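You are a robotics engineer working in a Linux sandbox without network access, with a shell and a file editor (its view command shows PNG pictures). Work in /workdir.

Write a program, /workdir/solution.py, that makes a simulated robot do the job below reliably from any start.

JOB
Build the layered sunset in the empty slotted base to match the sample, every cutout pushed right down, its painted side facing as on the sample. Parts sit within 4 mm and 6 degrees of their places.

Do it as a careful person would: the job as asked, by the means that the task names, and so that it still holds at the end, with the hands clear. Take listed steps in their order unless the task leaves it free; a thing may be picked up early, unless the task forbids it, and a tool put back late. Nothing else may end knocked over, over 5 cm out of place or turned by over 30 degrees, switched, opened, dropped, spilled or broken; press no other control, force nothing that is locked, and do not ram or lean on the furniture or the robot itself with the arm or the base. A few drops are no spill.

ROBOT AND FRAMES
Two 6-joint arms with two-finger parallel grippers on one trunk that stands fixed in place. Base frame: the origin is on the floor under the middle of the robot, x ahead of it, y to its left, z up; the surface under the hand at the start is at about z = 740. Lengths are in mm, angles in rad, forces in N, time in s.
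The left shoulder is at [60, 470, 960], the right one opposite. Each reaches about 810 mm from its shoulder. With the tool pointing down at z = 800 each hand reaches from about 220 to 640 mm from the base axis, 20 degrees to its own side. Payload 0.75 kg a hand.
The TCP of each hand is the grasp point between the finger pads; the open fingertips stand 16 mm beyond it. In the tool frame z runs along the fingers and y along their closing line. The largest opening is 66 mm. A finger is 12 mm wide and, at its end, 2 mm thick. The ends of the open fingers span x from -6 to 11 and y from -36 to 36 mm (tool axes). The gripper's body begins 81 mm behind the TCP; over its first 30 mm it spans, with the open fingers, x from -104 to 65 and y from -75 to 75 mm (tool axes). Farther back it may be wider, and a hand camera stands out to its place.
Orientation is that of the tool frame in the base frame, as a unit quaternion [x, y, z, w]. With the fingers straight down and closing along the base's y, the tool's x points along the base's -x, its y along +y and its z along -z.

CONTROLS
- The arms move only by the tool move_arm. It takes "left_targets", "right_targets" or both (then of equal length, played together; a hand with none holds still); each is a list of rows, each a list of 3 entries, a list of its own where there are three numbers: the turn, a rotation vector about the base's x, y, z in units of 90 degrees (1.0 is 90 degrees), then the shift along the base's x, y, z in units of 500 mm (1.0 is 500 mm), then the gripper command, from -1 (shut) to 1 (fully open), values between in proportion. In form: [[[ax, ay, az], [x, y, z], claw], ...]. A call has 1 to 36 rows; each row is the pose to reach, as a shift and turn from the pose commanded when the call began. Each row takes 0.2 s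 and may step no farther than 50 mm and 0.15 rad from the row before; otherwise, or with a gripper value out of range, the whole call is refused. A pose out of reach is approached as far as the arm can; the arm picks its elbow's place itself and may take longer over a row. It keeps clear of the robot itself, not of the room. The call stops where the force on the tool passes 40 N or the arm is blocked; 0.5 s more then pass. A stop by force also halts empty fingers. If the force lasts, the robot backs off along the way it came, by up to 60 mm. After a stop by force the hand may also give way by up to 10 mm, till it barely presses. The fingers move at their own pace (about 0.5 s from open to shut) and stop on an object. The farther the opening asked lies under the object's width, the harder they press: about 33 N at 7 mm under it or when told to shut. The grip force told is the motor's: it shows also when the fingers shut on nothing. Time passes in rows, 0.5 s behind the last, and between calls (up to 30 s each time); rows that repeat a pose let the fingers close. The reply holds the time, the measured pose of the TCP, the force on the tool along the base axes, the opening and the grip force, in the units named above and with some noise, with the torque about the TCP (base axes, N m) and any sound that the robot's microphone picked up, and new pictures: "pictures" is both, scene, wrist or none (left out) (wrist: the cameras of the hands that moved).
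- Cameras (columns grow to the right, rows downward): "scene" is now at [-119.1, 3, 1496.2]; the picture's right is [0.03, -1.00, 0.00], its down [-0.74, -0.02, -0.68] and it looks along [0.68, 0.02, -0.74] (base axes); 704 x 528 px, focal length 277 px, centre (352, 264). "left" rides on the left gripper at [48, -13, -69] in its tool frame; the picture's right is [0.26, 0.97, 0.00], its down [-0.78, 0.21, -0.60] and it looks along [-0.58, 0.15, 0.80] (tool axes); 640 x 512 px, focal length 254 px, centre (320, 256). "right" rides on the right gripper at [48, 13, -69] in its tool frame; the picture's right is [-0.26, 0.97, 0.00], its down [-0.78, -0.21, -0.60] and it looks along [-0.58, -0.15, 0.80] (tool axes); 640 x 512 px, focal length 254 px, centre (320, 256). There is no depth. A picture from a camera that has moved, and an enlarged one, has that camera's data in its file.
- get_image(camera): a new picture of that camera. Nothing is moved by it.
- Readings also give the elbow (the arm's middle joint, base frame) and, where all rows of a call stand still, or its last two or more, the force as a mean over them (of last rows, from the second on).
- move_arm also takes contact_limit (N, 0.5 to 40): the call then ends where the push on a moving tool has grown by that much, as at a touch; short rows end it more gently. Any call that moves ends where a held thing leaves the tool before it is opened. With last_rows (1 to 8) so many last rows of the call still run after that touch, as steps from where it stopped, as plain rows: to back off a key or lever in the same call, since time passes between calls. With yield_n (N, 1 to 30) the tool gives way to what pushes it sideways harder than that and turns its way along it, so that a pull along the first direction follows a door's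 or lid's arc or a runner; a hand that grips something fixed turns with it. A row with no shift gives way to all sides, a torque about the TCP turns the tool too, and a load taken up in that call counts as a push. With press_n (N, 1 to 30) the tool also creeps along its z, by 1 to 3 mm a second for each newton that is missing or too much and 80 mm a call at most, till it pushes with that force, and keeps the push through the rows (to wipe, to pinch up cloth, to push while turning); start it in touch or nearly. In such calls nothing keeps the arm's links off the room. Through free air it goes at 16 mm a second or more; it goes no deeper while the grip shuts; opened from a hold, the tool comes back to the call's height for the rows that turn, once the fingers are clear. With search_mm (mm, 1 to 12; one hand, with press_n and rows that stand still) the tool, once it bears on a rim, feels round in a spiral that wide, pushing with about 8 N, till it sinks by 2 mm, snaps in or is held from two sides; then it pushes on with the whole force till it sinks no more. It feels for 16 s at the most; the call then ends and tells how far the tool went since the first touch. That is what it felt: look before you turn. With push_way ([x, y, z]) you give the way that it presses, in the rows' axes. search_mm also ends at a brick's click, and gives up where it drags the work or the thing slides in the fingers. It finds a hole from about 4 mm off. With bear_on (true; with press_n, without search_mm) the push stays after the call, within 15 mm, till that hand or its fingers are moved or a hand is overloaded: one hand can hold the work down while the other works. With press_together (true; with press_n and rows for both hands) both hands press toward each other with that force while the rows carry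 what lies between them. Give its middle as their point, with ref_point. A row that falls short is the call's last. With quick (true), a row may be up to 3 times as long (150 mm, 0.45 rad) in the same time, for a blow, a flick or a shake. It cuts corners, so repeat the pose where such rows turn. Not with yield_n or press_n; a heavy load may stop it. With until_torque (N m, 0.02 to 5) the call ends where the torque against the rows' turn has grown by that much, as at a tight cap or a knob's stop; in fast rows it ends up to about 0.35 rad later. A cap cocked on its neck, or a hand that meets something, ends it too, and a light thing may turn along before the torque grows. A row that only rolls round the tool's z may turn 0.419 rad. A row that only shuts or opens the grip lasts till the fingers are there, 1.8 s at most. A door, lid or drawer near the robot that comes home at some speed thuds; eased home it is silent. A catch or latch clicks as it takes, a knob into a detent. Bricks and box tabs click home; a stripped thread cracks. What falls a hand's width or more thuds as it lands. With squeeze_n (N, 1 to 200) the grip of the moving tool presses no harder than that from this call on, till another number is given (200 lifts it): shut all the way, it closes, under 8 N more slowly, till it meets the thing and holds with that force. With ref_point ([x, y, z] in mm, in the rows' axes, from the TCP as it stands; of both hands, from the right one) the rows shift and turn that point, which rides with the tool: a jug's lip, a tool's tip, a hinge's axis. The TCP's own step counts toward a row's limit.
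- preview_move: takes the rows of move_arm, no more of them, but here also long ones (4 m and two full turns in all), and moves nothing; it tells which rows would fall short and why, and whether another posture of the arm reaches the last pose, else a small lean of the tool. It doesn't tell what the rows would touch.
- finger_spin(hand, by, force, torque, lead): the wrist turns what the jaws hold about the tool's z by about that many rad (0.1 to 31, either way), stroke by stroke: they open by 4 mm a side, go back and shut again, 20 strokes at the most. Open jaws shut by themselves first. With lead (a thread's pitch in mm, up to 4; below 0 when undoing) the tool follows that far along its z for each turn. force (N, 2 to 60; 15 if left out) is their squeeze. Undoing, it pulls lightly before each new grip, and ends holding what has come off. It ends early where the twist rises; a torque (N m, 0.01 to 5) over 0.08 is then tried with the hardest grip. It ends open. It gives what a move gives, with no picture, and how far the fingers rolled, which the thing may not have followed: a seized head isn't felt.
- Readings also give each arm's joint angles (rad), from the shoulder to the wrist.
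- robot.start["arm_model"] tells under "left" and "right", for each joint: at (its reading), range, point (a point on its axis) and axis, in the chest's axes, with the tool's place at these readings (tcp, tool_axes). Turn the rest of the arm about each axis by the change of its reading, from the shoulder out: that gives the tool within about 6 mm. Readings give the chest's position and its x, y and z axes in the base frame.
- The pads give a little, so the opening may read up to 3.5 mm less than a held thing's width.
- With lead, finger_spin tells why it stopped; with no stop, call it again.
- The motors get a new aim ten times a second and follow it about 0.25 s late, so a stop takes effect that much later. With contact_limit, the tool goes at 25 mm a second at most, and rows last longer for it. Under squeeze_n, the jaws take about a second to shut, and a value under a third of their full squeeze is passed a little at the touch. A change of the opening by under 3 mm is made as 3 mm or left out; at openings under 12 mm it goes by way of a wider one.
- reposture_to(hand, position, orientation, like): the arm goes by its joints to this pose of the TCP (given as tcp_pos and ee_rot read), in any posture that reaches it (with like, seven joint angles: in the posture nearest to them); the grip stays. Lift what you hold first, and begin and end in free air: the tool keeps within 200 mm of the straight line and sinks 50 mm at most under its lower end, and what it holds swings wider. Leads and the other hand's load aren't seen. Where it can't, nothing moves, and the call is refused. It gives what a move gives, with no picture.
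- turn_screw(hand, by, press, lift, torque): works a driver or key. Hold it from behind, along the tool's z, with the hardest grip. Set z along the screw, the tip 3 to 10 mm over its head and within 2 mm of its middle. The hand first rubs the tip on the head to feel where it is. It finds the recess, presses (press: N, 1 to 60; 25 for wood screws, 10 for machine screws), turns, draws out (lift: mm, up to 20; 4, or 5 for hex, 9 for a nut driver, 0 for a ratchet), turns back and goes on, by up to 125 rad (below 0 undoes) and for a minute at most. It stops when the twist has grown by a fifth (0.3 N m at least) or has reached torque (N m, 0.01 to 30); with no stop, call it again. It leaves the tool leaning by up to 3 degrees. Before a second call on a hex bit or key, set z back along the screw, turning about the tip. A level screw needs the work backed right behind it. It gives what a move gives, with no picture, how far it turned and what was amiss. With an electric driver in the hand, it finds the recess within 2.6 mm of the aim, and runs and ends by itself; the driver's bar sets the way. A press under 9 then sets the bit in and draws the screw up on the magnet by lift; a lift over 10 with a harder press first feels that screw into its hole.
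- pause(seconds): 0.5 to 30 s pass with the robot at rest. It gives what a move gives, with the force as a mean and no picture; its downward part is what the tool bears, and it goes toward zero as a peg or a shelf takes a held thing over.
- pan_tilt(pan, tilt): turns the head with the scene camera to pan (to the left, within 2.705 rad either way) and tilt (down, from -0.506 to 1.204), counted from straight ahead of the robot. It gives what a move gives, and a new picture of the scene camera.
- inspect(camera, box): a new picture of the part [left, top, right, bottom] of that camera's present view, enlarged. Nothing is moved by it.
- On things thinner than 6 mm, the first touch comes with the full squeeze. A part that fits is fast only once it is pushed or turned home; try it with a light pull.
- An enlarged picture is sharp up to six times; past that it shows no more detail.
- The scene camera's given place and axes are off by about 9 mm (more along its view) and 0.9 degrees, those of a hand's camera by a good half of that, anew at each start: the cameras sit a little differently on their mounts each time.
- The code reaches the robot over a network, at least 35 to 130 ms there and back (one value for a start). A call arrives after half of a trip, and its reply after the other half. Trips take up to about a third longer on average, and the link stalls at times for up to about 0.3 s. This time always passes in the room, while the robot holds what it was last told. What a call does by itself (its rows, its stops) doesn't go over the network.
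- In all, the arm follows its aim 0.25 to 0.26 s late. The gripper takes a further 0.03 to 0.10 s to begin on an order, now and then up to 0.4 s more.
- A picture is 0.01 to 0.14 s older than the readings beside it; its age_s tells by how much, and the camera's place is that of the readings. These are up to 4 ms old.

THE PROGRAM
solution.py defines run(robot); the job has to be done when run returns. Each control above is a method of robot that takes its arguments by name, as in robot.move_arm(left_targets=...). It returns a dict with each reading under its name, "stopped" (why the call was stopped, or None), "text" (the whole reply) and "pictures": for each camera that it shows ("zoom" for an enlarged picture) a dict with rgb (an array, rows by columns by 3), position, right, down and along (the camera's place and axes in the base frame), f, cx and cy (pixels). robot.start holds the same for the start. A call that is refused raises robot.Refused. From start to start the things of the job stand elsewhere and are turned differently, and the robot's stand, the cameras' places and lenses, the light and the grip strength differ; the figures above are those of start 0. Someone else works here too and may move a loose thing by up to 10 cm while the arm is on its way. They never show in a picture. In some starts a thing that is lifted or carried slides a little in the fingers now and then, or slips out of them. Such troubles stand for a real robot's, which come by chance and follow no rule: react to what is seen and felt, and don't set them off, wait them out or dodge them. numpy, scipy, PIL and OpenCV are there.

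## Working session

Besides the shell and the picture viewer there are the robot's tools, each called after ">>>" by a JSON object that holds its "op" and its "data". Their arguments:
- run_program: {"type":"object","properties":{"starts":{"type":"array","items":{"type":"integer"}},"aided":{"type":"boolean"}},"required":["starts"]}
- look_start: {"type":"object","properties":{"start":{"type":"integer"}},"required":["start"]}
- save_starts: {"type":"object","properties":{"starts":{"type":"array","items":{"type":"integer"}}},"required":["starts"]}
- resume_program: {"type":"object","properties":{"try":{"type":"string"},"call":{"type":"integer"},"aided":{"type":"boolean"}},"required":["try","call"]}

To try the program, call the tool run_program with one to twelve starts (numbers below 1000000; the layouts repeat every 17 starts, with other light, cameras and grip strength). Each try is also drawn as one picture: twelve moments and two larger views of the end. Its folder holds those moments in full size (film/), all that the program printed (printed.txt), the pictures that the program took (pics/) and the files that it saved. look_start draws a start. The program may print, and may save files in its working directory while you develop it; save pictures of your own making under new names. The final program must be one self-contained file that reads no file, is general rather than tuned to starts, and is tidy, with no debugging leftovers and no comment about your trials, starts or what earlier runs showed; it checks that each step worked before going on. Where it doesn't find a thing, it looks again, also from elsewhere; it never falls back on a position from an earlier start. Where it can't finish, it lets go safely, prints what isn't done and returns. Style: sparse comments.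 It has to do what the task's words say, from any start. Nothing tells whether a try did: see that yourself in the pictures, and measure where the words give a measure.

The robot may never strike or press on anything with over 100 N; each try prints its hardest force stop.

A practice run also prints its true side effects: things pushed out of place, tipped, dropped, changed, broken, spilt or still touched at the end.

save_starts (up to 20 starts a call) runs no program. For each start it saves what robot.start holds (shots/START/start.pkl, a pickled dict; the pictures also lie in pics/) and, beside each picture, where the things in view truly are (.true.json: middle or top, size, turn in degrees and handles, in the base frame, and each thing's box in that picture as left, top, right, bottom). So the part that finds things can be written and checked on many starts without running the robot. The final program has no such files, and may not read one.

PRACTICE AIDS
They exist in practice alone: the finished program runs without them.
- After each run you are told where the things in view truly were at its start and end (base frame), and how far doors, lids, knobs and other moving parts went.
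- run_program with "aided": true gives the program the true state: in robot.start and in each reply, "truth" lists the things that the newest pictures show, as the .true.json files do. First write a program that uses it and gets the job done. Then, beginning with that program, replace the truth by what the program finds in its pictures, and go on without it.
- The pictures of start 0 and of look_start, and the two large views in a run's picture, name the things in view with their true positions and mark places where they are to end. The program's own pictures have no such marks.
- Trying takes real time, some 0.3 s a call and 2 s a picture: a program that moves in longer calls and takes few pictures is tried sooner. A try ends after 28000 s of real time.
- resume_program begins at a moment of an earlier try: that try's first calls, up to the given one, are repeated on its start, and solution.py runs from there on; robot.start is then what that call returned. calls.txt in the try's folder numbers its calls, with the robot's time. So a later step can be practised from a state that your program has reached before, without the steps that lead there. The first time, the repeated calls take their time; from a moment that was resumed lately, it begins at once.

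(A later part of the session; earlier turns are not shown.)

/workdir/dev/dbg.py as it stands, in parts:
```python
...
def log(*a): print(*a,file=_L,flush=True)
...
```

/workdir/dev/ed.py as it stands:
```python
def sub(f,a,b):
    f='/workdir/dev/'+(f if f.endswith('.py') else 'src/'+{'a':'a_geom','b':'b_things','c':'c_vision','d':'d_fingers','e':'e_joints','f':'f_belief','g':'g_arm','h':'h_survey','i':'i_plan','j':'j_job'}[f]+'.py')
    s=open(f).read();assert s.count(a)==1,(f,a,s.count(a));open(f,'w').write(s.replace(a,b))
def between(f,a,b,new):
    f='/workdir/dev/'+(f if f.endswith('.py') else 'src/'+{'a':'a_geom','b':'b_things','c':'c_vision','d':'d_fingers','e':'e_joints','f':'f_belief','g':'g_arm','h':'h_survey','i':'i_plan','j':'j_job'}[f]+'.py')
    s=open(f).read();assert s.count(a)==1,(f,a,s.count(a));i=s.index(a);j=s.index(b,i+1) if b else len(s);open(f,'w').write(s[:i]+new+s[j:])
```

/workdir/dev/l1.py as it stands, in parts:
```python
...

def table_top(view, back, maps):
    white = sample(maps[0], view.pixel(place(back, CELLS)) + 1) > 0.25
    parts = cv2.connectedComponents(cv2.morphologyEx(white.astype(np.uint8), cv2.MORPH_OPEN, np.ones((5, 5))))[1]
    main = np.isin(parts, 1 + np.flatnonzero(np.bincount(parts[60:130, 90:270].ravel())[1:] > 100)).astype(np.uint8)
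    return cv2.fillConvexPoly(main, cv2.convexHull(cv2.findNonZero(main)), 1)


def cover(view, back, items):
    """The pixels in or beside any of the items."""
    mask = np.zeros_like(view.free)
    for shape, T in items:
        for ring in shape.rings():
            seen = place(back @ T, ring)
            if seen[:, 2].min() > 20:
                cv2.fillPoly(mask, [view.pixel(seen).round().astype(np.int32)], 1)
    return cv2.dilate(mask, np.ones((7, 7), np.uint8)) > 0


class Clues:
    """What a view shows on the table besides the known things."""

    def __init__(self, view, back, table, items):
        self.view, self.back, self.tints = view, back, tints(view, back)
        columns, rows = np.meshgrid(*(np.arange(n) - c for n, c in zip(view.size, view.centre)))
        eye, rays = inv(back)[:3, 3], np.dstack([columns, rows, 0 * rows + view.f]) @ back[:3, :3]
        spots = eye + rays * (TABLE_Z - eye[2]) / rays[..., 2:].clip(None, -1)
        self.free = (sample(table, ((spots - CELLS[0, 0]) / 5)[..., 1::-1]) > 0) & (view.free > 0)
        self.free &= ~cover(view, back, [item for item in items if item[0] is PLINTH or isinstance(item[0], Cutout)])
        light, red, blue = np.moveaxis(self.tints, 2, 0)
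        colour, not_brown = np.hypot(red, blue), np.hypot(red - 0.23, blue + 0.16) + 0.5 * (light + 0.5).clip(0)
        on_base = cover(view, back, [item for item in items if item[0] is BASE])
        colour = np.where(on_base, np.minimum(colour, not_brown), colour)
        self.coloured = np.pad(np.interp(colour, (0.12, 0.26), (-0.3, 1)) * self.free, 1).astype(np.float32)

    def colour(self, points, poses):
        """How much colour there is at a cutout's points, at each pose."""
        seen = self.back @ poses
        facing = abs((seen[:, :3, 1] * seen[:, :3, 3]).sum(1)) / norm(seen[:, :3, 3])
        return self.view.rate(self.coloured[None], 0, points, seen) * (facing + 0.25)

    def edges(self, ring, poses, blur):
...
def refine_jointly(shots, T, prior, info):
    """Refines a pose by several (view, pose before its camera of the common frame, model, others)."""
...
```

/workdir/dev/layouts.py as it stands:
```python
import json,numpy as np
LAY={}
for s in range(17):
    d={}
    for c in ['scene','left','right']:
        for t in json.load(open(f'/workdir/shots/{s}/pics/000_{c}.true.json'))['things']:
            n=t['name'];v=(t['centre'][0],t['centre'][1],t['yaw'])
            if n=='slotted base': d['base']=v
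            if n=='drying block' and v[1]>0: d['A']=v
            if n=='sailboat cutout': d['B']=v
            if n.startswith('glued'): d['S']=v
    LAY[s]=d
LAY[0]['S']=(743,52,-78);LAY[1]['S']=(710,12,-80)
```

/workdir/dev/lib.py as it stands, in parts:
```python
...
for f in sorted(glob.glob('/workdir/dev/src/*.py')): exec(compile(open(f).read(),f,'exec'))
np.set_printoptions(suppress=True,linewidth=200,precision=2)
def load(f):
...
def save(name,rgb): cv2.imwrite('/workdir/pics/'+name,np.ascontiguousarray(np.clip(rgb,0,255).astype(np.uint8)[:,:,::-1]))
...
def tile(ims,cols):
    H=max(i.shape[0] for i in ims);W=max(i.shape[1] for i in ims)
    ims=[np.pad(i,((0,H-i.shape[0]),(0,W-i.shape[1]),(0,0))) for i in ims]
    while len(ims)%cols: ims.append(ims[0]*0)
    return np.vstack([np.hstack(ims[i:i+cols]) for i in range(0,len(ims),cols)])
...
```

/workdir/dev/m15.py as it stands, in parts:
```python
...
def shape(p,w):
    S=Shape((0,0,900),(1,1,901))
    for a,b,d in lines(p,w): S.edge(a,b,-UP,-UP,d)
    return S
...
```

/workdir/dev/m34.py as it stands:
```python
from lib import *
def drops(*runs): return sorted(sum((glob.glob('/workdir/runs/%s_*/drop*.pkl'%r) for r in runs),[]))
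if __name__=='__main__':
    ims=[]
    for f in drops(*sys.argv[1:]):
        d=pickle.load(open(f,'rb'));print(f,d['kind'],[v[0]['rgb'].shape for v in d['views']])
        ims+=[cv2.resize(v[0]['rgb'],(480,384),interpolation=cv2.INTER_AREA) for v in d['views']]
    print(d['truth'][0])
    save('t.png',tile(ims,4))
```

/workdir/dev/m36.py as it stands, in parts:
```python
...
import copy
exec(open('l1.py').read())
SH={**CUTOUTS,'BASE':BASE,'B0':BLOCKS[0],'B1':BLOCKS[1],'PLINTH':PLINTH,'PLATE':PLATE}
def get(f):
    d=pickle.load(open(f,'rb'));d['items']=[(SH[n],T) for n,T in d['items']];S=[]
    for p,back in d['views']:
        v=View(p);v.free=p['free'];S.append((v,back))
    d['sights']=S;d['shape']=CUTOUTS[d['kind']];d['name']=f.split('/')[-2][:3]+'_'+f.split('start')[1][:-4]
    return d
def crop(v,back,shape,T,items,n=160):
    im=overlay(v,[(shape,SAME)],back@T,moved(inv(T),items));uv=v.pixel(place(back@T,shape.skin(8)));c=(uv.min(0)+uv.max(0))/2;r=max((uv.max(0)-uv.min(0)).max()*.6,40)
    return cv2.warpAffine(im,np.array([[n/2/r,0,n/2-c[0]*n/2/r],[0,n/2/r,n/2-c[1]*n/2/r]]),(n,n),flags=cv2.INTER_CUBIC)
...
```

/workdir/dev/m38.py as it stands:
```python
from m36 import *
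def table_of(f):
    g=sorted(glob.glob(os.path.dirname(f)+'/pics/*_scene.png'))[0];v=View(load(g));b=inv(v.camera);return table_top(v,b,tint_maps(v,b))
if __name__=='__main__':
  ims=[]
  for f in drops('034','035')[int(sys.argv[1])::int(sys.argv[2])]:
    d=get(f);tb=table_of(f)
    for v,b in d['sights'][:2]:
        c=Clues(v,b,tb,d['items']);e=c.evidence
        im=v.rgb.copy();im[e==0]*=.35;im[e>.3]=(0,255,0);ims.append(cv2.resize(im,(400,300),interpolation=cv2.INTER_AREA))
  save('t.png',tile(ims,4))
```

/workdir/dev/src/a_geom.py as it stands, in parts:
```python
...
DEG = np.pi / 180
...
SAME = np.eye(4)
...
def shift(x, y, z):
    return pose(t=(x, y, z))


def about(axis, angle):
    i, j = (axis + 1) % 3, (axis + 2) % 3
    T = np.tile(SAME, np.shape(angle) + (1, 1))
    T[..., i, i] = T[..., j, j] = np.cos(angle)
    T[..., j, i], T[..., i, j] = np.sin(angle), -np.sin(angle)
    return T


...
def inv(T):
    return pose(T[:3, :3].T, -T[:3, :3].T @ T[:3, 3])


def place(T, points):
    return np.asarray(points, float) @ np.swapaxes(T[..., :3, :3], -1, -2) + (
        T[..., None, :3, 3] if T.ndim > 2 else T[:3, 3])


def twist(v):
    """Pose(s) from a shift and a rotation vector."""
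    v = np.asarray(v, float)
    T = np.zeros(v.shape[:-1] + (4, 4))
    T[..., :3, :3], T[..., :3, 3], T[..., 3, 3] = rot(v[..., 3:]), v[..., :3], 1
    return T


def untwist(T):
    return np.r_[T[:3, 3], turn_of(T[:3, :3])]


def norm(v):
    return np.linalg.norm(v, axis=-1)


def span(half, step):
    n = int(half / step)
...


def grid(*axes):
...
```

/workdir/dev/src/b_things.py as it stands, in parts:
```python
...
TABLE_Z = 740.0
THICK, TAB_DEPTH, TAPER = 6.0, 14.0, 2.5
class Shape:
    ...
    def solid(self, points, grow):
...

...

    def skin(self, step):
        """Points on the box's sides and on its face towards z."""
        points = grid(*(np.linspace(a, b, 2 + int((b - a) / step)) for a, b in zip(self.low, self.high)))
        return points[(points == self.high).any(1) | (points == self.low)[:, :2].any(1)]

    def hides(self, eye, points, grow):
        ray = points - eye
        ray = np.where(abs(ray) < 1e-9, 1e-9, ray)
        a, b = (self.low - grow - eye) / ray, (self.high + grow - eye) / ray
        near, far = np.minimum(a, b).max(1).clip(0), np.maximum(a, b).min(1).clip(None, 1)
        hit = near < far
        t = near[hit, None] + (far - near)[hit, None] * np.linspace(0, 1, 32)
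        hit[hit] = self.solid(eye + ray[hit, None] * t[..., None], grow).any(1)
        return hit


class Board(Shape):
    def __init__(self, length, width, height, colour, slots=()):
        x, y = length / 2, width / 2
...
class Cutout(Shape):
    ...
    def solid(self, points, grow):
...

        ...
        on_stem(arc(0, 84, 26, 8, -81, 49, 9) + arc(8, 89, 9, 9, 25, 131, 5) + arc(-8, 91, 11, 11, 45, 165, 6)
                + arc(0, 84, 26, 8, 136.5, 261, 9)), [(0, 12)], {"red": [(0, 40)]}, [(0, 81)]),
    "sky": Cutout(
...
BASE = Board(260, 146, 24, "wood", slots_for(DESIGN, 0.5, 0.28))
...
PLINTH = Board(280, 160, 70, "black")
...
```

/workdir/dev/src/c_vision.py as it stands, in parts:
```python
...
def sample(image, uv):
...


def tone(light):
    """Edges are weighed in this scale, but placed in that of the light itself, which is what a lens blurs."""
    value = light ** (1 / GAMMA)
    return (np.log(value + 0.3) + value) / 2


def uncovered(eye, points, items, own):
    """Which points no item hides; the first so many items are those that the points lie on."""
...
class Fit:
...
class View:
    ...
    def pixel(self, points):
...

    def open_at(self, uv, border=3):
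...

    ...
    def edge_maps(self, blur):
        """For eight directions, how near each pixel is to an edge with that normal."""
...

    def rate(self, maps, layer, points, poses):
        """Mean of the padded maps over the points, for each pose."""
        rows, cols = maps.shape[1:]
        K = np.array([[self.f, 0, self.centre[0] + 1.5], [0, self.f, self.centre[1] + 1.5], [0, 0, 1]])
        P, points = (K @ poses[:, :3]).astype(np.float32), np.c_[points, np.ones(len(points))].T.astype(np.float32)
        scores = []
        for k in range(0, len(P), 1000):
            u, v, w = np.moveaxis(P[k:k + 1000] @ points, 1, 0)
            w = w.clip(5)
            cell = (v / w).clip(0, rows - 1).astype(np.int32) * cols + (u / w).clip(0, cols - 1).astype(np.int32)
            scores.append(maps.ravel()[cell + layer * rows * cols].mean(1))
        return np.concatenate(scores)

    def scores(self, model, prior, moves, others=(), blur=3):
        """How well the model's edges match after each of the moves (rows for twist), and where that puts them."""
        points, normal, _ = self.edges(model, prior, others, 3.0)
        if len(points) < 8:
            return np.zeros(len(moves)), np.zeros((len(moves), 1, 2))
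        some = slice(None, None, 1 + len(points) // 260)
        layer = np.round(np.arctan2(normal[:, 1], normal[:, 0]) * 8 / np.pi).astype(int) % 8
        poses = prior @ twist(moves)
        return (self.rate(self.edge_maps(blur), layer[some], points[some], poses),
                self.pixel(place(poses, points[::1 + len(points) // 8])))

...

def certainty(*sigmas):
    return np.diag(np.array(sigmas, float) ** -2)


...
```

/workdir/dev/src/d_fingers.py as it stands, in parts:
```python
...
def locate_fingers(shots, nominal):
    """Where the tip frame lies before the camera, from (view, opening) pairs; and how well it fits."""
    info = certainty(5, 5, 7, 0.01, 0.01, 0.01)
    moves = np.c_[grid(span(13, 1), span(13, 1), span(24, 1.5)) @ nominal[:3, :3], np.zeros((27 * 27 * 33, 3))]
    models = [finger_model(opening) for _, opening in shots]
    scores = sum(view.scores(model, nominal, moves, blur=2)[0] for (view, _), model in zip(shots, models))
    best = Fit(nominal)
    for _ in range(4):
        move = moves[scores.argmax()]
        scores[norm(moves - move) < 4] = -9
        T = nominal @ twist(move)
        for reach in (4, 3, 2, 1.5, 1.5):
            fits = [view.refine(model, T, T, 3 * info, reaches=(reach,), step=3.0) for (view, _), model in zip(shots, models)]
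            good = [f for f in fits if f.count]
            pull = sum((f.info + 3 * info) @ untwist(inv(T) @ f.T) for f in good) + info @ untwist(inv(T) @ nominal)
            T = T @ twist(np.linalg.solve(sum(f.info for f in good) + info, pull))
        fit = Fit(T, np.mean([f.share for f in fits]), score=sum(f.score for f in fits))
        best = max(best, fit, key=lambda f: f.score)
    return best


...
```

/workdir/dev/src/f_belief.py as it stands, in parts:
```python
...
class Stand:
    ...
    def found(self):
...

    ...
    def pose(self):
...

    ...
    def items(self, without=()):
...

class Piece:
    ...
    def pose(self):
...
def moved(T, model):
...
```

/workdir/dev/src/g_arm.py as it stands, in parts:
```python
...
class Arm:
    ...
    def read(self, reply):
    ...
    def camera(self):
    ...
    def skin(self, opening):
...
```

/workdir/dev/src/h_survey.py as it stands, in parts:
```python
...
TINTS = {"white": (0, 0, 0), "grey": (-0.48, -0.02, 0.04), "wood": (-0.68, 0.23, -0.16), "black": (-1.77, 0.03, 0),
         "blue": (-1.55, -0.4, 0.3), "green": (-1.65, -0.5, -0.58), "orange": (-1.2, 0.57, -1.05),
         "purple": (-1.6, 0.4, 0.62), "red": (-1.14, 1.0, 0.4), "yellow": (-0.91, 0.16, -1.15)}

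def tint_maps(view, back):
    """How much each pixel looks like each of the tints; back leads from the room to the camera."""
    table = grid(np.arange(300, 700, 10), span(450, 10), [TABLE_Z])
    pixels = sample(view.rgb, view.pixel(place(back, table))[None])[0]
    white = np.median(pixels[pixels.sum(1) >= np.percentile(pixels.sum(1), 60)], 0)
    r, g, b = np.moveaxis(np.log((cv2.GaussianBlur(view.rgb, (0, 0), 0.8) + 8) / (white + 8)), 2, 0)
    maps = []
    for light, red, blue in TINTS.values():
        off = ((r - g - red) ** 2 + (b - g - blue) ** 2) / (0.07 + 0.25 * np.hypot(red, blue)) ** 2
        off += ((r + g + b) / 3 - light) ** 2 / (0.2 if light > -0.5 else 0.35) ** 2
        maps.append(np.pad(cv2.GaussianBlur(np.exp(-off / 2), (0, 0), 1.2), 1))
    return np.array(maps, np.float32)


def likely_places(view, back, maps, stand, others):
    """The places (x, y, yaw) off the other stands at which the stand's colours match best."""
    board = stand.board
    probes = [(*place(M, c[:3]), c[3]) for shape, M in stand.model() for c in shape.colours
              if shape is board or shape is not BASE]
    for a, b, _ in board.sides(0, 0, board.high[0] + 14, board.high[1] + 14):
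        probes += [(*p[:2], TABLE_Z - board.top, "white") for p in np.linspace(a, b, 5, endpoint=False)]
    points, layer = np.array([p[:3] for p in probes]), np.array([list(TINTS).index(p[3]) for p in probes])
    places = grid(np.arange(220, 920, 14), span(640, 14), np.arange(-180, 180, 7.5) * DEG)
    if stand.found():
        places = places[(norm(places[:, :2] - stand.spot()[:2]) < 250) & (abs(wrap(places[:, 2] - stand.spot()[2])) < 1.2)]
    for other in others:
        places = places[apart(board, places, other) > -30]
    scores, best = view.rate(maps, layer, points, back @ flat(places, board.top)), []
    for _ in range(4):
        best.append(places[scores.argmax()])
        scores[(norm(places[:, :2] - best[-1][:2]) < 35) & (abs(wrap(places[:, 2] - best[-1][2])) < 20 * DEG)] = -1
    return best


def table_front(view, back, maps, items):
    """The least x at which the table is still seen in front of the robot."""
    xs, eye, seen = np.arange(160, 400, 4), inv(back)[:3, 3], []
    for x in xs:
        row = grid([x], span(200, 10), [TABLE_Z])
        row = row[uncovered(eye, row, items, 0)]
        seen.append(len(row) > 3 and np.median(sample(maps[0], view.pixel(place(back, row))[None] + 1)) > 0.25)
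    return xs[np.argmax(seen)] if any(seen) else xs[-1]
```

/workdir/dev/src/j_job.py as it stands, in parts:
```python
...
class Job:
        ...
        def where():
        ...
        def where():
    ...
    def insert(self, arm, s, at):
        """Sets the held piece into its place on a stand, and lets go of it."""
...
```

```bash
cd /workdir/dev; python3 -c "
from lib import *
save('t.png',tile([cv2.imread('/workdir/pics/bad0.png')[:384,:,::-1]],1))"
```

```text
(no output)
```

View /workdir/pics/t.png

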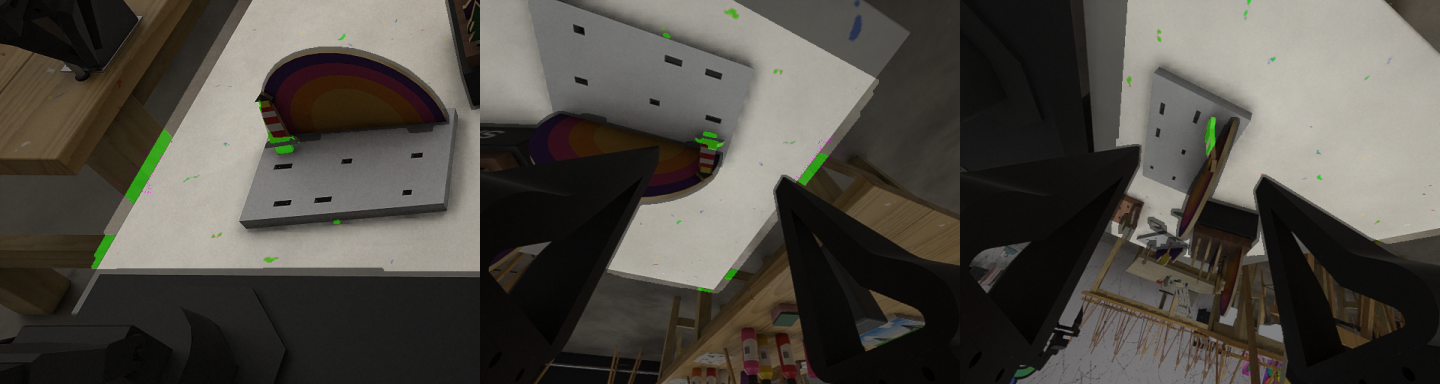

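```bash
cd /workdir/dev; python3 - <<'E'
from ed import *
# ---- shapes
sub('b','''    def hides(self, eye, points, grow):''','''    def faces(self):
        """Polygons that together cover the solid from wherever it is seen."""
        corners = grid(*zip(self.low, self.high))
        return corners[[(1, 3, 7, 5), (0, 1, 3, 2), (4, 5, 7, 6), (0, 1, 5, 4), (2, 3, 7, 6)], :]

    def hides(self, eye, points, grow):''')
sub('b','''    def skin(self, step):
        points = self.edges[:, :3]
        return points[::int(step / 0.8)]
''','''    def skin(self, step):
        points = self.edges[:, :3]
        return points[::int(step / 0.8)]

    def faces(self):
        return [np.insert(self.outline, 1, y, axis=1) for y in np.linspace(-THICK / 2, THICK / 2, 4)]

    def ring(self, count):
        """The outline as a closed line of so many equal stretches."""
        x, z = np.r_[self.outline, self.outline[:1]].T
        along = np.r_[0, np.cumsum(np.hypot(np.diff(x), np.diff(z)))]
        t = np.linspace(0, along[-1], count + 1)
        return np.c_[np.interp(t, along, x), 0 * t, np.interp(t, along, z)]

    def inside(self, count):
        points = np.random.default_rng(0).uniform(self.low, self.high, (10 * count, 3))
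        return points[self.solid(points, 0)][:count]
''')
sub('b','''[(0, 12)], {"red": [(0, 40)]}''','''[(0, 12)], {"red": [(0, 25), (0, 60)]}''')
# ---- vision
between('c','    def rate(self','    def scores(self','''    def project(self, points, poses):
        """Columns and rows of the points in the padded maps, for a thousand of the poses at a time."""
        K = np.array([[self.f, 0, self.centre[0] + 1.5], [0, self.f, self.centre[1] + 1.5], [0, 0, 1]])
        P, points = (K @ poses[:, :3]).astype(np.float32), np.c_[points, np.ones(len(points))].T.astype(np.float32)
        for k in range(0, len(P), 1000):
            u, v, w = np.moveaxis(P[k:k + 1000] @ points, 1, 0)
            yield u / w.clip(5), v / w.clip(5)

    def rate(self, maps, layer, points, poses):
        """Mean of the padded maps over the points, for each pose."""
        return np.concatenate([look_up(maps, layer, u, v).mean(1) for u, v in self.project(points, poses)])

''')
sub('c','''def tone(light):''','''def look_up(maps, layer, u, v):
    rows, cols = maps.shape[1:]
    cell = v.clip(0, rows - 1).astype(np.int32) * cols + u.clip(0, cols - 1).astype(np.int32)
    return maps.ravel()[cell + layer * rows * cols]


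def tone(light):''')
sub('c','''def certainty(''','''def refine_jointly(shots, T, prior, info, reaches=(4, 3, 2, 1.5, 1.5)):
    """Refines a pose by several shots: (view, pose from the common frame to its camera, model, others)."""
    for reach in reaches:
        fits = [view.refine(model, back @ T, back @ T, 3 * info, others, (reach,), 3.0)
                for view, back, model, others in shots]
        pull, total = info @ untwist(inv(T) @ prior), info
        for fit, shot in zip(fits, shots):
            if fit.count:
                pull, total = pull + (fit.info + 3 * info) @ untwist(inv(shot[1] @ T) @ fit.T), total + fit.info
        T = T @ twist(np.linalg.solve(total, pull))
    return T, fits


def certainty(''')
between('d','        T = nominal @ twist(move)','        fit = Fit(T, np.mean','''        T, fits = refine_jointly([(view, SAME, model, ()) for (view, _), model in zip(shots, models)],
                                 nominal @ twist(move), nominal, info)
''')
# ---- survey
between('h','def tint_maps','def likely_places','''BARE = (0.13, -0.36)  # the last two of these for the back of a cutout
CELL = 5
CELLS = grid(np.arange(0, 1200, CELL), span(900, CELL), [TABLE_Z]).reshape(1200 // CELL, -1, 3)
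MIDDLE = (abs(CELLS[..., 0] - 480) < 200) & (abs(CELLS[..., 1]) < 450)


def tints(view, back):
    """The tint of each pixel; back leads from the room to the camera."""
    uv = view.pixel(place(back, CELLS[MIDDLE]))
    pixels = sample(view.rgb, uv[None, view.open_at(uv)])[0] if view.open_at(uv).sum() > 100 else view.rgb[view.free > 0]
    white = np.median(pixels[pixels.sum(1) >= np.percentile(pixels.sum(1), 60)], 0)
    r, g, b = np.moveaxis(np.log((cv2.GaussianBlur(view.rgb, (0, 0), 0.8) + 8) / (white + 8)), 2, 0)
    return np.dstack([(r + g + b) / 3, r - g, b - g])


def tint_maps(view, back):
    """How much each pixel looks like each of the tints."""
    seen, maps = tints(view, back), []
    for light, *colour in TINTS.values():
        off = (norm(seen[..., 1:] - np.float32(colour)) / (0.07 + 0.25 * norm(colour))) ** 2
        off += ((seen[..., 0] - light) / (0.2 if light > -0.5 else 0.35)) ** 2
        maps.append(np.pad(cv2.GaussianBlur(np.exp(-off / 2), (0, 0), 1.2), 1))
    return np.array(maps, np.float32)


''')
between('h','def table_front','','''def table_top(view, back, maps):
    """Which of the cells are on the part of the table that the view shows."""
    white = (sample(maps[0], view.pixel(place(back, CELLS)) + 1) > 0.25).astype(np.uint8)
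    parts = cv2.connectedComponents(cv2.morphologyEx(white, cv2.MORPH_OPEN, np.ones((5, 5))))[1]
    main = (np.isin(parts, 1 + np.flatnonzero(np.bincount(parts[MIDDLE])[1:] > 100)) | MIDDLE & (CELLS[..., 0] > 400)).astype(np.uint8)
    return cv2.fillConvexPoly(main, cv2.convexHull(cv2.findNonZero(main)), 1)


# ---------------------------------------------------------------- finding a cutout that has fallen


def cover(view, back, items):
    """The pixels in or beside any of the items."""
    mask = np.zeros_like(view.free)
    for face in (place(back @ T, face) for shape, T in items for face in shape.faces()):
        if face[:, 2].min() > 20:
            cv2.fillPoly(mask, [view.pixel(face).round().astype(np.int32)], 1)
    return cv2.dilate(mask, np.ones((7, 7), np.uint8)) > 0


class Clues:
    """What a view shows on the table besides the known items."""

    def __init__(self, view, back, table, items):
        self.view, self.back, self.items, self.tints = view, back, items, tints(view, back)
        columns, rows = np.meshgrid(*(np.arange(n) - c for n, c in zip(view.size, view.centre)))
        eye, rays = inv(back)[:3, 3], np.dstack([columns, rows, 0 * rows + view.f]) @ back[:3, :3]
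        cells = (eye + rays * (TABLE_Z - eye[2]) / rays[..., 2:].clip(None, -1) - CELLS[0, 0]) / CELL
        known = cover(view, back, [item for item in items if item[0] is PLINTH or isinstance(item[0], Cutout)])
        self.free = np.pad(sample(cv2.erode(table, np.ones((5, 5))), cells[..., 1::-1]) * view.free * ~known, 1)
        colour = norm(self.tints[..., 1:])
        not_wood = norm(self.tints[..., 1:] - TINTS["wood"][1:]) + 0.5 * (self.tints[..., 0] + 0.5).clip(0)
        on_base = cover(view, back, [item for item in items if item[0] is BASE])
        colour = np.interp(np.where(on_base, np.minimum(colour, not_wood), colour), (0.12, 0.26), (-0.3, 1))
        self.coloured = (np.pad(colour, 1) * self.free).astype(np.float32)[None]

    def colour(self, points, poses):
        """How much colour there is at a cutout's points, at each pose."""
        seen = self.back @ poses
        facing = abs((seen[:, :3, 1] * seen[:, :3, 3]).sum(1)) / norm(seen[:, :3, 3])
        return self.view.rate(self.coloured, 0, points, seen) * (facing + 0.25)

    def edges(self, ring, poses, blur):
        """How well the ring lies on edges, at each pose."""
        scale, scores = self.view.f / norm(place(self.back, poses[:, :3, 3].mean(0))), []
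        maps = (self.view.edge_maps(int(np.clip(blur * scale, 2, 8))) - 0.12) * self.free
        for u, v in self.view.project(ring, self.back @ poses):
            du, dv = np.diff(u), np.diff(v)
            layer = np.round(np.arctan2(du, -dv) * 8 / np.pi).astype(np.int32) % 8
            scores.append((look_up(maps, layer, u[:, 1:] - du / 2, v[:, 1:] - dv / 2) * np.hypot(du, dv)).sum(1))
        return np.concatenate(scores) / scale / norm(np.diff(ring, axis=0)).sum()

    def paint(self, shape, T):
        """Above nil if the face that is in view at that pose is painted or bare as it should be."""
        eye, total = inv(self.back @ T)[:3, 3], 0.0
        for x, y, z, colour in shape.colours:
            point = place(T, [(x, np.copysign(y, eye[1]), z)])
            uv = self.view.pixel(place(self.back, point))
            if self.view.open_at(uv)[0] and uncovered(place(T, eye), point, self.items, 0)[0]:
                tint = sample(self.tints, uv[None])[0, 0, 1:]
                total += np.clip(norm(tint - TINTS[colour][1:]) - norm(tint - BARE), -0.5, 0.5) * eye[1] / norm(eye)
        return total


def likely_poses(shape, clues, point, radius):
    """Poses in which a cutout may have come to rest within about the radius of the point."""
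    rng, n = np.random.default_rng(0), 200000
    centre, size = shift(*-(shape.low + shape.high) / 2), norm(shape.high - shape.low) / 2
    inside, ring = place(centre, shape.inside(250)), place(centre, shape.ring(100))

    def resting(poses):
        return TABLE_Z + 2 - (poses[:, 2, :3] @ ring[::3].T).min(1)

    def best(keep):
        """The best poses, but not too many at any one place."""
        order = np.argsort(-scores)[:10 * keep]
        cell = poses[order, :2, 3] // 40 @ [1, 100]
        rank = sum((cell == c) * np.cumsum(cell == c) for c in np.unique(cell))
        return poses[order[np.argsort(rank > keep / 3, kind="stable")[:keep]]]

    tilts = rng.uniform(0, np.pi / 4, n) * rng.integers(0, 3, n) + rng.choice([-np.pi / 2, np.pi / 2], n)
    poses = about(2, rng.uniform(0, 2 * np.pi, n)) @ about(0, tilts) @ about(1, rng.uniform(0, 2 * np.pi, n))
    poses[:, :3, 3] = np.c_[point[:2] + rng.normal(size=(n, 2)) * radius / 2, resting(poses) + rng.choice([0, 22], n)]
    scores = sum(c.colour(inside[:50], poses) for c in clues)
    for keep, step in ((2000, size / 4), (1000, size / 6), (500, size / 9), (250, size / 14), (120, 3), (60, 2), (30, 2)):
        poses = best(keep)
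        for _ in range(3):
            moves = rng.normal(size=(keep, 20, 6)) * np.repeat([1, 1.5 / size], 3) * np.linspace(0, step, 20)[:, None]
            near = np.repeat(poses, 20, 0) @ twist(moves.reshape(-1, 6))
            near[:, 2, 3] = near[:, 2, 3].clip(resting(near) - 2, resting(near) + 45)
            scores = sum(c.colour(inside[:80], near) if keep > 500 else c.colour(inside, near) + 2 * c.edges(ring, near, step)
                         for c in clues).reshape(keep, 20)
            poses, scores = near[np.arange(keep) * 20 + scores.argmax(1)], scores.max(1)
    return best(12) @ centre


def seek(shape, clues, point, radius, guesses):
    """The pose of a fallen cutout, if the clues leave no doubt of it and of which side is painted."""
    def refine(T):
        shots = [(c.view, c.back, [(shape, SAME)], moved(inv(T), c.items)) for c in clues]
        T, fits = refine_jointly(shots, T, T, certainty(4, 4, 4, 0.1, 0.1, 0.1), (7, 5, 4, 3, 2, 1.5, 1.5))
        return sum(f.count * (f.share - 0.5) for f in fits), T, fits

    _, T, fits = max(map(refine, [*likely_poses(shape, clues, point, radius), *guesses]), key=lambda found: found[0])
    paint = sum(c.paint(shape, T) for c in clues)
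    if paint < 0:
        _, T, fits = refine(T @ about(2, np.pi))
    log("  SEEK paint %.1f" % paint, ["%.2f/%d" % (f.share, f.count) for f in fits], T[:3, 3])
    if abs(paint) > 0.3 and sum(f.share > 0.65 and f.count > 40 for f in fits) >= 2:
        return T
''')
sub('lib.py',"np.set_printoptions","def log(*a): print(*a)\nnp.set_printoptions")
sub('m36.py',"exec(open('l1.py').read())\n","")
E
cat > m39.py <<'E'
from m38 import *
ims=[]
for dd in sorted(sum((glob.glob('/workdir/runs/%s_*'%r) for r in sys.argv[1].split(',')),[]))[int(sys.argv[2])::int(sys.argv[3])]:
    extra=[]
    for f in sorted(glob.glob(dd+'/drop*.pkl')):
        d=get(f);sh=d['shape'];tb=table_of(f);t=time.time();items=d['items']+extra
        print('%-14s %-10s'%(d['name'],d['kind']),end='')
        C=[Clues(v,b,tb,items) for v,b in d['sights'][:int(sys.argv[4])]]
        T=seek(sh,C,d['spot'],200,[])
        if T is None: print('    NOT FOUND');continue
        c=place(T,(sh.low+sh.high)/2)
        tr=sorted([(norm(np.array(x['centre'])-c),x['tilt'],x['centre']) for x in d['truth'] if d['kind'].split()[-1] in x['name']])[:1]
        print('      %.0fs tilt %.0f'%(time.time()-t,np.arccos(T[2,2])/DEG),[('%.0f'%a,b) for a,b,_ in tr],flush=True)
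        ims+=[crop(v,b,sh,T,items) for v,b in d['sights'][:3]]
        if tr and tr[0][0]<15: extra.append((sh,T));np.save(f[:-4]+'.npy',T)
save('t%s.png'%sys.argv[2],tile(ims,9))
E
export OMP_NUM_THREADS=1; (python3 m39.py 034,035 0 2 3 > a.txt & python3 m39.py 034,035 1 2 3 > b.txt; wait); cat a.txt b.txt | paste - - | sed 's/\[[ 0-9.-]*\]\t//'
```

```text
034_0/drop0    lighthouse  SEEK paint -2.3 ['0.89/128', '0.87/125', '0.73/69']       4s tilt 105 [('6', 105)]
034_0/drop1    sailboat    SEEK paint 0.0 ['0.00/0', '0.00/0', '0.00/0']     NOT FOUND
034_2/drop0    short pine  SEEK paint -0.8 ['0.91/72', '0.77/57', '0.84/54']       3s tilt 0 [('4', 0)]
034_2/drop1    cloud       SEEK paint 1.2 ['0.97/162', '0.89/127', '0.93/105']       4s tilt 7 [('4', 6)]
035_11/drop0   short pine  SEEK paint 2.5 ['0.94/107', '0.88/80', '0.93/143']       4s tilt 90 [('5', 90)]
035_11/drop1   sailboat    SEEK paint 2.6 ['0.96/143', '0.81/112', '0.79/89']       4s tilt 90 [('5', 90)]
035_11/drop2   lighthouse  SEEK paint 1.5 ['0.94/129', '0.92/98', '0.89/82']       4s tilt 18 [('9', 18)]
035_4/drop0    mountain    SEEK paint 18.4 ['0.86/271', '0.93/224', '0.83/250']       5s tilt 90 [('4', 89)]
035_4/drop1    sun         SEEK paint -6.9 ['0.89/146', '0.78/130', '0.89/153']       6s tilt 96 [('4', 96)]
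035_4/drop2    sky         SEEK paint 24.6 ['0.96/677', '0.97/499', '0.97/488']       5s tilt 52 [('5', 52)]
035_6/drop0    hill        SEEK paint 1.4 ['0.98/134', '0.95/58', '0.00/0']       4s tilt 0 [('7', 0)]
035_6/drop1    sun         SEEK paint -3.3 ['0.91/157', '0.75/47', '0.85/22']       4s tilt 94 [('6', 94)]
035_6/drop2    tall pine   SEEK paint 0.7 ['0.48/39', '0.72/106', '0.20/40']     NOT FOUND
035_8/drop0    lighthouse  SEEK paint -2.6 ['0.93/166', '0.97/120', '0.98/118']       5s tilt 90 [('2', 90)]
035_8/drop1    mountain    SEEK paint 19.7 ['0.98/332', '0.77/208', '0.94/272']       5s tilt 90 [('3', 90)]
035_8/drop2    sun         SEEK paint -6.3 ['0.97/168', '0.88/98', '0.94/119']       4s tilt 90 [('2', 90)]
034_1/drop0    short pine  SEEK paint 0.7 ['0.91/106', '0.72/58', '0.96/66']       4s tilt 0 [('4', 0)]
035_10/drop0   cloud       SEEK paint 0.4 ['0.68/79', '0.49/55', '0.69/61']       4s tilt 11 [('8', 0)]
035_10/drop1   sky         SEEK paint 18.9 ['0.96/336', '0.97/170', '0.99/134']       4s tilt 74 [('5', 74)]
035_10/drop2   tall pine   SEEK paint 2.9 ['0.91/147', '0.78/107', '0.73/107']       4s tilt 98 [('4', 99)]
035_3/drop0    wave        SEEK paint -7.6 ['0.94/142', '0.97/117', '0.90/89']       4s tilt 89 [('2', 90)]
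035_3/drop1    mountain    SEEK paint 6.2 ['0.98/307', '0.98/239', '0.94/246']       6s tilt 7 [('4', 7)]
035_3/drop2    sailboat    SEEK paint 2.2 ['0.93/139', '0.82/117', '0.96/100']       4s tilt 64 [('3', 63)]
035_5/drop0    sailboat    SEEK paint 0.0 ['0.49/55', '0.40/23', '0.63/74']     NOT FOUND
035_5/drop1    sun         SEEK paint 6.3 ['0.94/166', '0.95/121', '0.94/137']       5s tilt 101 [('5', 101)]
035_5/drop2    cloud       SEEK paint 1.8 ['0.93/150', '0.86/131', '0.89/110']       4s tilt 19 [('5', 19)]
035_7/drop0    short pine  SEEK paint -2.6 ['0.88/122', '0.95/121', '0.88/74']       4s tilt 90 [('1', 90)]
035_7/drop1    lighthouse  SEEK paint 0.8 ['0.93/106', '0.86/71', '0.92/77']       5s tilt 0 [('1', 0)]
035_7/drop2    mountain    SEEK paint 7.4 ['0.97/296', '0.96/278', '0.96/260']       5s tilt 22 [('2', 22)]
```

```bash
cd /workdir/dev; python3 - <<'E'
from ed import *
between('h','def seek(','','''def seek(shape, clues, point, radius, guesses):
    """The pose of a fallen cutout, if the clues leave no doubt of it and of which side is painted."""
    rng, centre, model = np.random.default_rng(len(clues)), shift(*(shape.low + shape.high) / 2), [(shape, SAME)]
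    model, sigmas = moved(inv(centre), model), np.repeat([4, 0.1], 3)

    def refine(T):
        shots = [(c.view, c.back, model, moved(inv(T), c.items)) for c in clues]
        T, fits = refine_jointly(shots, T, T, certainty(*sigmas), (6, 4, 3, 2, 1.5, 1.5))
        return sum(f.count * (f.share - 0.3) for f in fits), T, fits

    def nearby(T):
        moves = rng.normal(size=(20000, 6)) * sigmas * rng.uniform(0.3, 1.8, (20000, 1))
        scores = sum(c.view.scores(model, c.back @ T, moves, moved(inv(T), c.items))[0] for c in clues)
        return [T, *(T @ twist(moves[np.argsort(-scores)[:3]]))]

    poses = [*likely_poses(shape, clues, point, radius, rng), *(T @ centre for T in guesses)]
    for keep in (3, 1, 0):
        found = sorted(map(refine, poses), key=lambda f: -f[0])
        poses = [near for _, T, _ in found[:keep] for near in nearby(T)]
    _, T, fits = found[0]
    paint = sum(c.paint(shape, T @ inv(centre)) for c in clues)
    if paint < 0:
        _, T, fits = refine(T @ about(2, np.pi))
    log("  SEEK paint %.1f" % paint, ["%.2f/%d" % (f.share, f.count) for f in fits], T[:3, 3])
    if abs(paint) > 0.3 and sum(f.share > 0.65 and f.count > 40 for f in fits) >= 2:
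        return T @ inv(centre)
''')
sub('h','''def likely_poses(shape, clues, point, radius):
    """Poses in which a cutout may have come to rest within about the radius of the point."""
    rng, n = np.random.default_rng(0), 200000
    centre, size = shift(*-(shape.low + shape.high) / 2), norm(shape.high - shape.low) / 2
    inside, ring = place(centre, shape.inside(250)), place(centre, shape.ring(100))
''','''def likely_poses(shape, clues, point, radius, rng):
    """Poses of its middle in which a cutout may have come to rest within about the radius of the point."""
    n, middle, size = 200000, (shape.low + shape.high) / 2, norm(shape.high - shape.low) / 2
    inside, ring = shape.inside(250) - middle, shape.ring(100) - middle
''')
sub('h','return best(12) @ centre','return best(12)')
E
export OMP_NUM_THREADS=1; (python3 m39.py 034,035 0 2 3 > a.txt & python3 m39.py 034,035 1 2 3 > b.txt; wait); cat a.txt b.txt | paste - - | sed 's/\[[ 0-9.-]*\]\t//' | awk '{print}' | cut -c1-130;  (python3 m39.py 034,035 0 2 4 > a.txt & python3 m39.py 034,035 1 2 4 > b.txt; wait); cat a.txt b.txt | paste - - | sed 's/\[[ 0-9.-]*\]\t//' | grep -E "NOT|cloud|034_0"
```

```text
034_0/drop0    lighthouse  SEEK paint -2.3 ['0.88/127', '0.87/125', '0.74/70']       6s tilt 105 [('6', 105)]
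034_0/drop1    sailboat    SEEK paint 2.1 ['0.95/155', '0.80/102', '0.80/92']       5s tilt 22 [('7', 22)]
034_2/drop0    short pine  SEEK paint -0.8 ['0.91/72', '0.80/59', '0.84/54']       5s tilt 0 [('4', 0)]
034_2/drop1    cloud       SEEK paint 1.2 ['0.97/162', '0.90/128', '0.94/106']       6s tilt 7 [('4', 6)]
035_11/drop0   short pine  SEEK paint 2.5 ['0.94/107', '0.89/80', '0.93/143']       7s tilt 90 [('5', 90)]
035_11/drop1   sailboat    SEEK paint 2.5 ['0.96/143', '0.80/101', '0.78/87']       6s tilt 90 [('5', 90)]
035_11/drop2   lighthouse  SEEK paint 1.5 ['0.94/129', '0.91/97', '0.88/81']       5s tilt 18 [('9', 18)]
035_4/drop0    mountain    SEEK paint 18.4 ['0.85/273', '0.89/225', '0.83/232']       7s tilt 90 [('4', 89)]
035_4/drop1    sun         SEEK paint 6.9 ['0.90/147', '0.78/130', '0.89/153']       6s tilt 96 [('4', 96)]
035_4/drop2    sky         SEEK paint -24.7 ['0.96/681', '0.97/503', '0.97/494']       11s tilt 52 [('5', 52)]
035_6/drop0    hill        SEEK paint 1.4 ['0.98/135', '0.95/59', '0.00/0']       8s tilt 0 [('7', 0)]
035_6/drop1    sun         SEEK paint -3.3 ['0.91/156', '0.75/47', '0.85/22']       9s tilt 94 [('6', 94)]
035_6/drop2    tall pine   SEEK paint 0.5 ['0.60/26', '0.81/57', '0.19/20']     NOT FOUND
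035_8/drop0    lighthouse  SEEK paint -2.6 ['0.92/165', '0.98/121', '0.98/118']       6s tilt 90 [('2', 90)]
035_8/drop1    mountain    SEEK paint 19.7 ['0.98/332', '0.76/207', '0.94/272']       7s tilt 90 [('3', 90)]
035_8/drop2    sun         SEEK paint -6.3 ['0.97/169', '0.89/99', '0.94/119']       5s tilt 90 [('2', 90)]
034_1/drop0    short pine  SEEK paint -0.7 ['0.91/105', '0.71/57', '1.00/65']       5s tilt 0 [('4', 0)]
035_10/drop0   cloud       SEEK paint 0.4 ['1.00/120', '0.88/100', '0.92/87']       6s tilt 0 [('3', 0)]
035_10/drop1   sky         SEEK paint 18.9 ['0.96/339', '0.97/169', '0.99/134']       8s tilt 74 [('5', 74)]
035_10/drop2   tall pine   SEEK paint 2.9 ['0.91/138', '0.78/99', '0.74/89']       8s tilt 98 [('4', 99)]
035_3/drop0    wave        SEEK paint -7.6 ['0.94/143', '0.98/118', '0.91/90']       7s tilt 89 [('2', 90)]
035_3/drop1    mountain    SEEK paint 6.2 ['0.97/295', '0.98/240', '0.94/256']       6s tilt 7 [('4', 7)]
035_3/drop2    sailboat    SEEK paint 2.2 ['0.93/137', '0.84/119', '0.96/98']       5s tilt 64 [('3', 63)]
035_5/drop0    sailboat    SEEK paint 0.0 ['0.72/110', '0.45/28', '0.55/64']     NOT FOUND
035_5/drop1    sun         SEEK paint 6.3 ['0.94/167', '0.92/122', '0.94/137']       7s tilt 101 [('5', 101)]
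035_5/drop2    cloud       SEEK paint 1.8 ['0.93/148', '0.87/131', '0.89/109']       10s tilt 19 [('5', 19)]
035_7/drop0    short pine  SEEK paint -2.6 ['0.86/120', '0.97/123', '0.89/75']       8s tilt 90 [('1', 90)]
035_7/drop1    lighthouse  SEEK paint 0.8 ['0.92/97', '0.85/64', '0.94/73']       8s tilt 0 [('1', 0)]
035_7/drop2    mountain    SEEK paint 7.4 ['0.97/296', '0.96/276', '0.97/259']       8s tilt 22 [('2', 22)]
034_0/drop0    lighthouse  SEEK paint -2.7 ['0.90/130', '0.88/126', '0.78/73', '0.82/54']       9s tilt 105 [('6', 105)]
034_0/drop1    sailboat    SEEK paint -2.5 ['0.94/153', '0.80/102', '0.80/93', '0.71/59']       9s tilt 22 [('7', 22)]
034_2/drop1    cloud       SEEK paint 1.7 ['0.96/160', '0.89/126', '0.92/103', '0.97/111']       7s tilt 7 [('4', 6)]
035_6/drop2    tall pine   SEEK paint 0.5 ['0.70/26', '0.79/49', '0.15/22', '0.30/3']     NOT FOUND
035_10/drop0   cloud       SEEK paint 0.9 ['1.00/121', '0.87/99', '0.92/87', '0.95/123']       9s tilt 0 [('3', 0)]
035_5/drop0    sailboat    SEEK paint -0.2 ['0.66/78', '0.31/26', '0.58/53', '0.37/46']     NOT FOUND
035_5/drop2    cloud       SEEK paint 2.3 ['0.93/147', '0.88/130', '0.92/109', '0.91/115']       7s tilt 19 [('5', 19)]
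```

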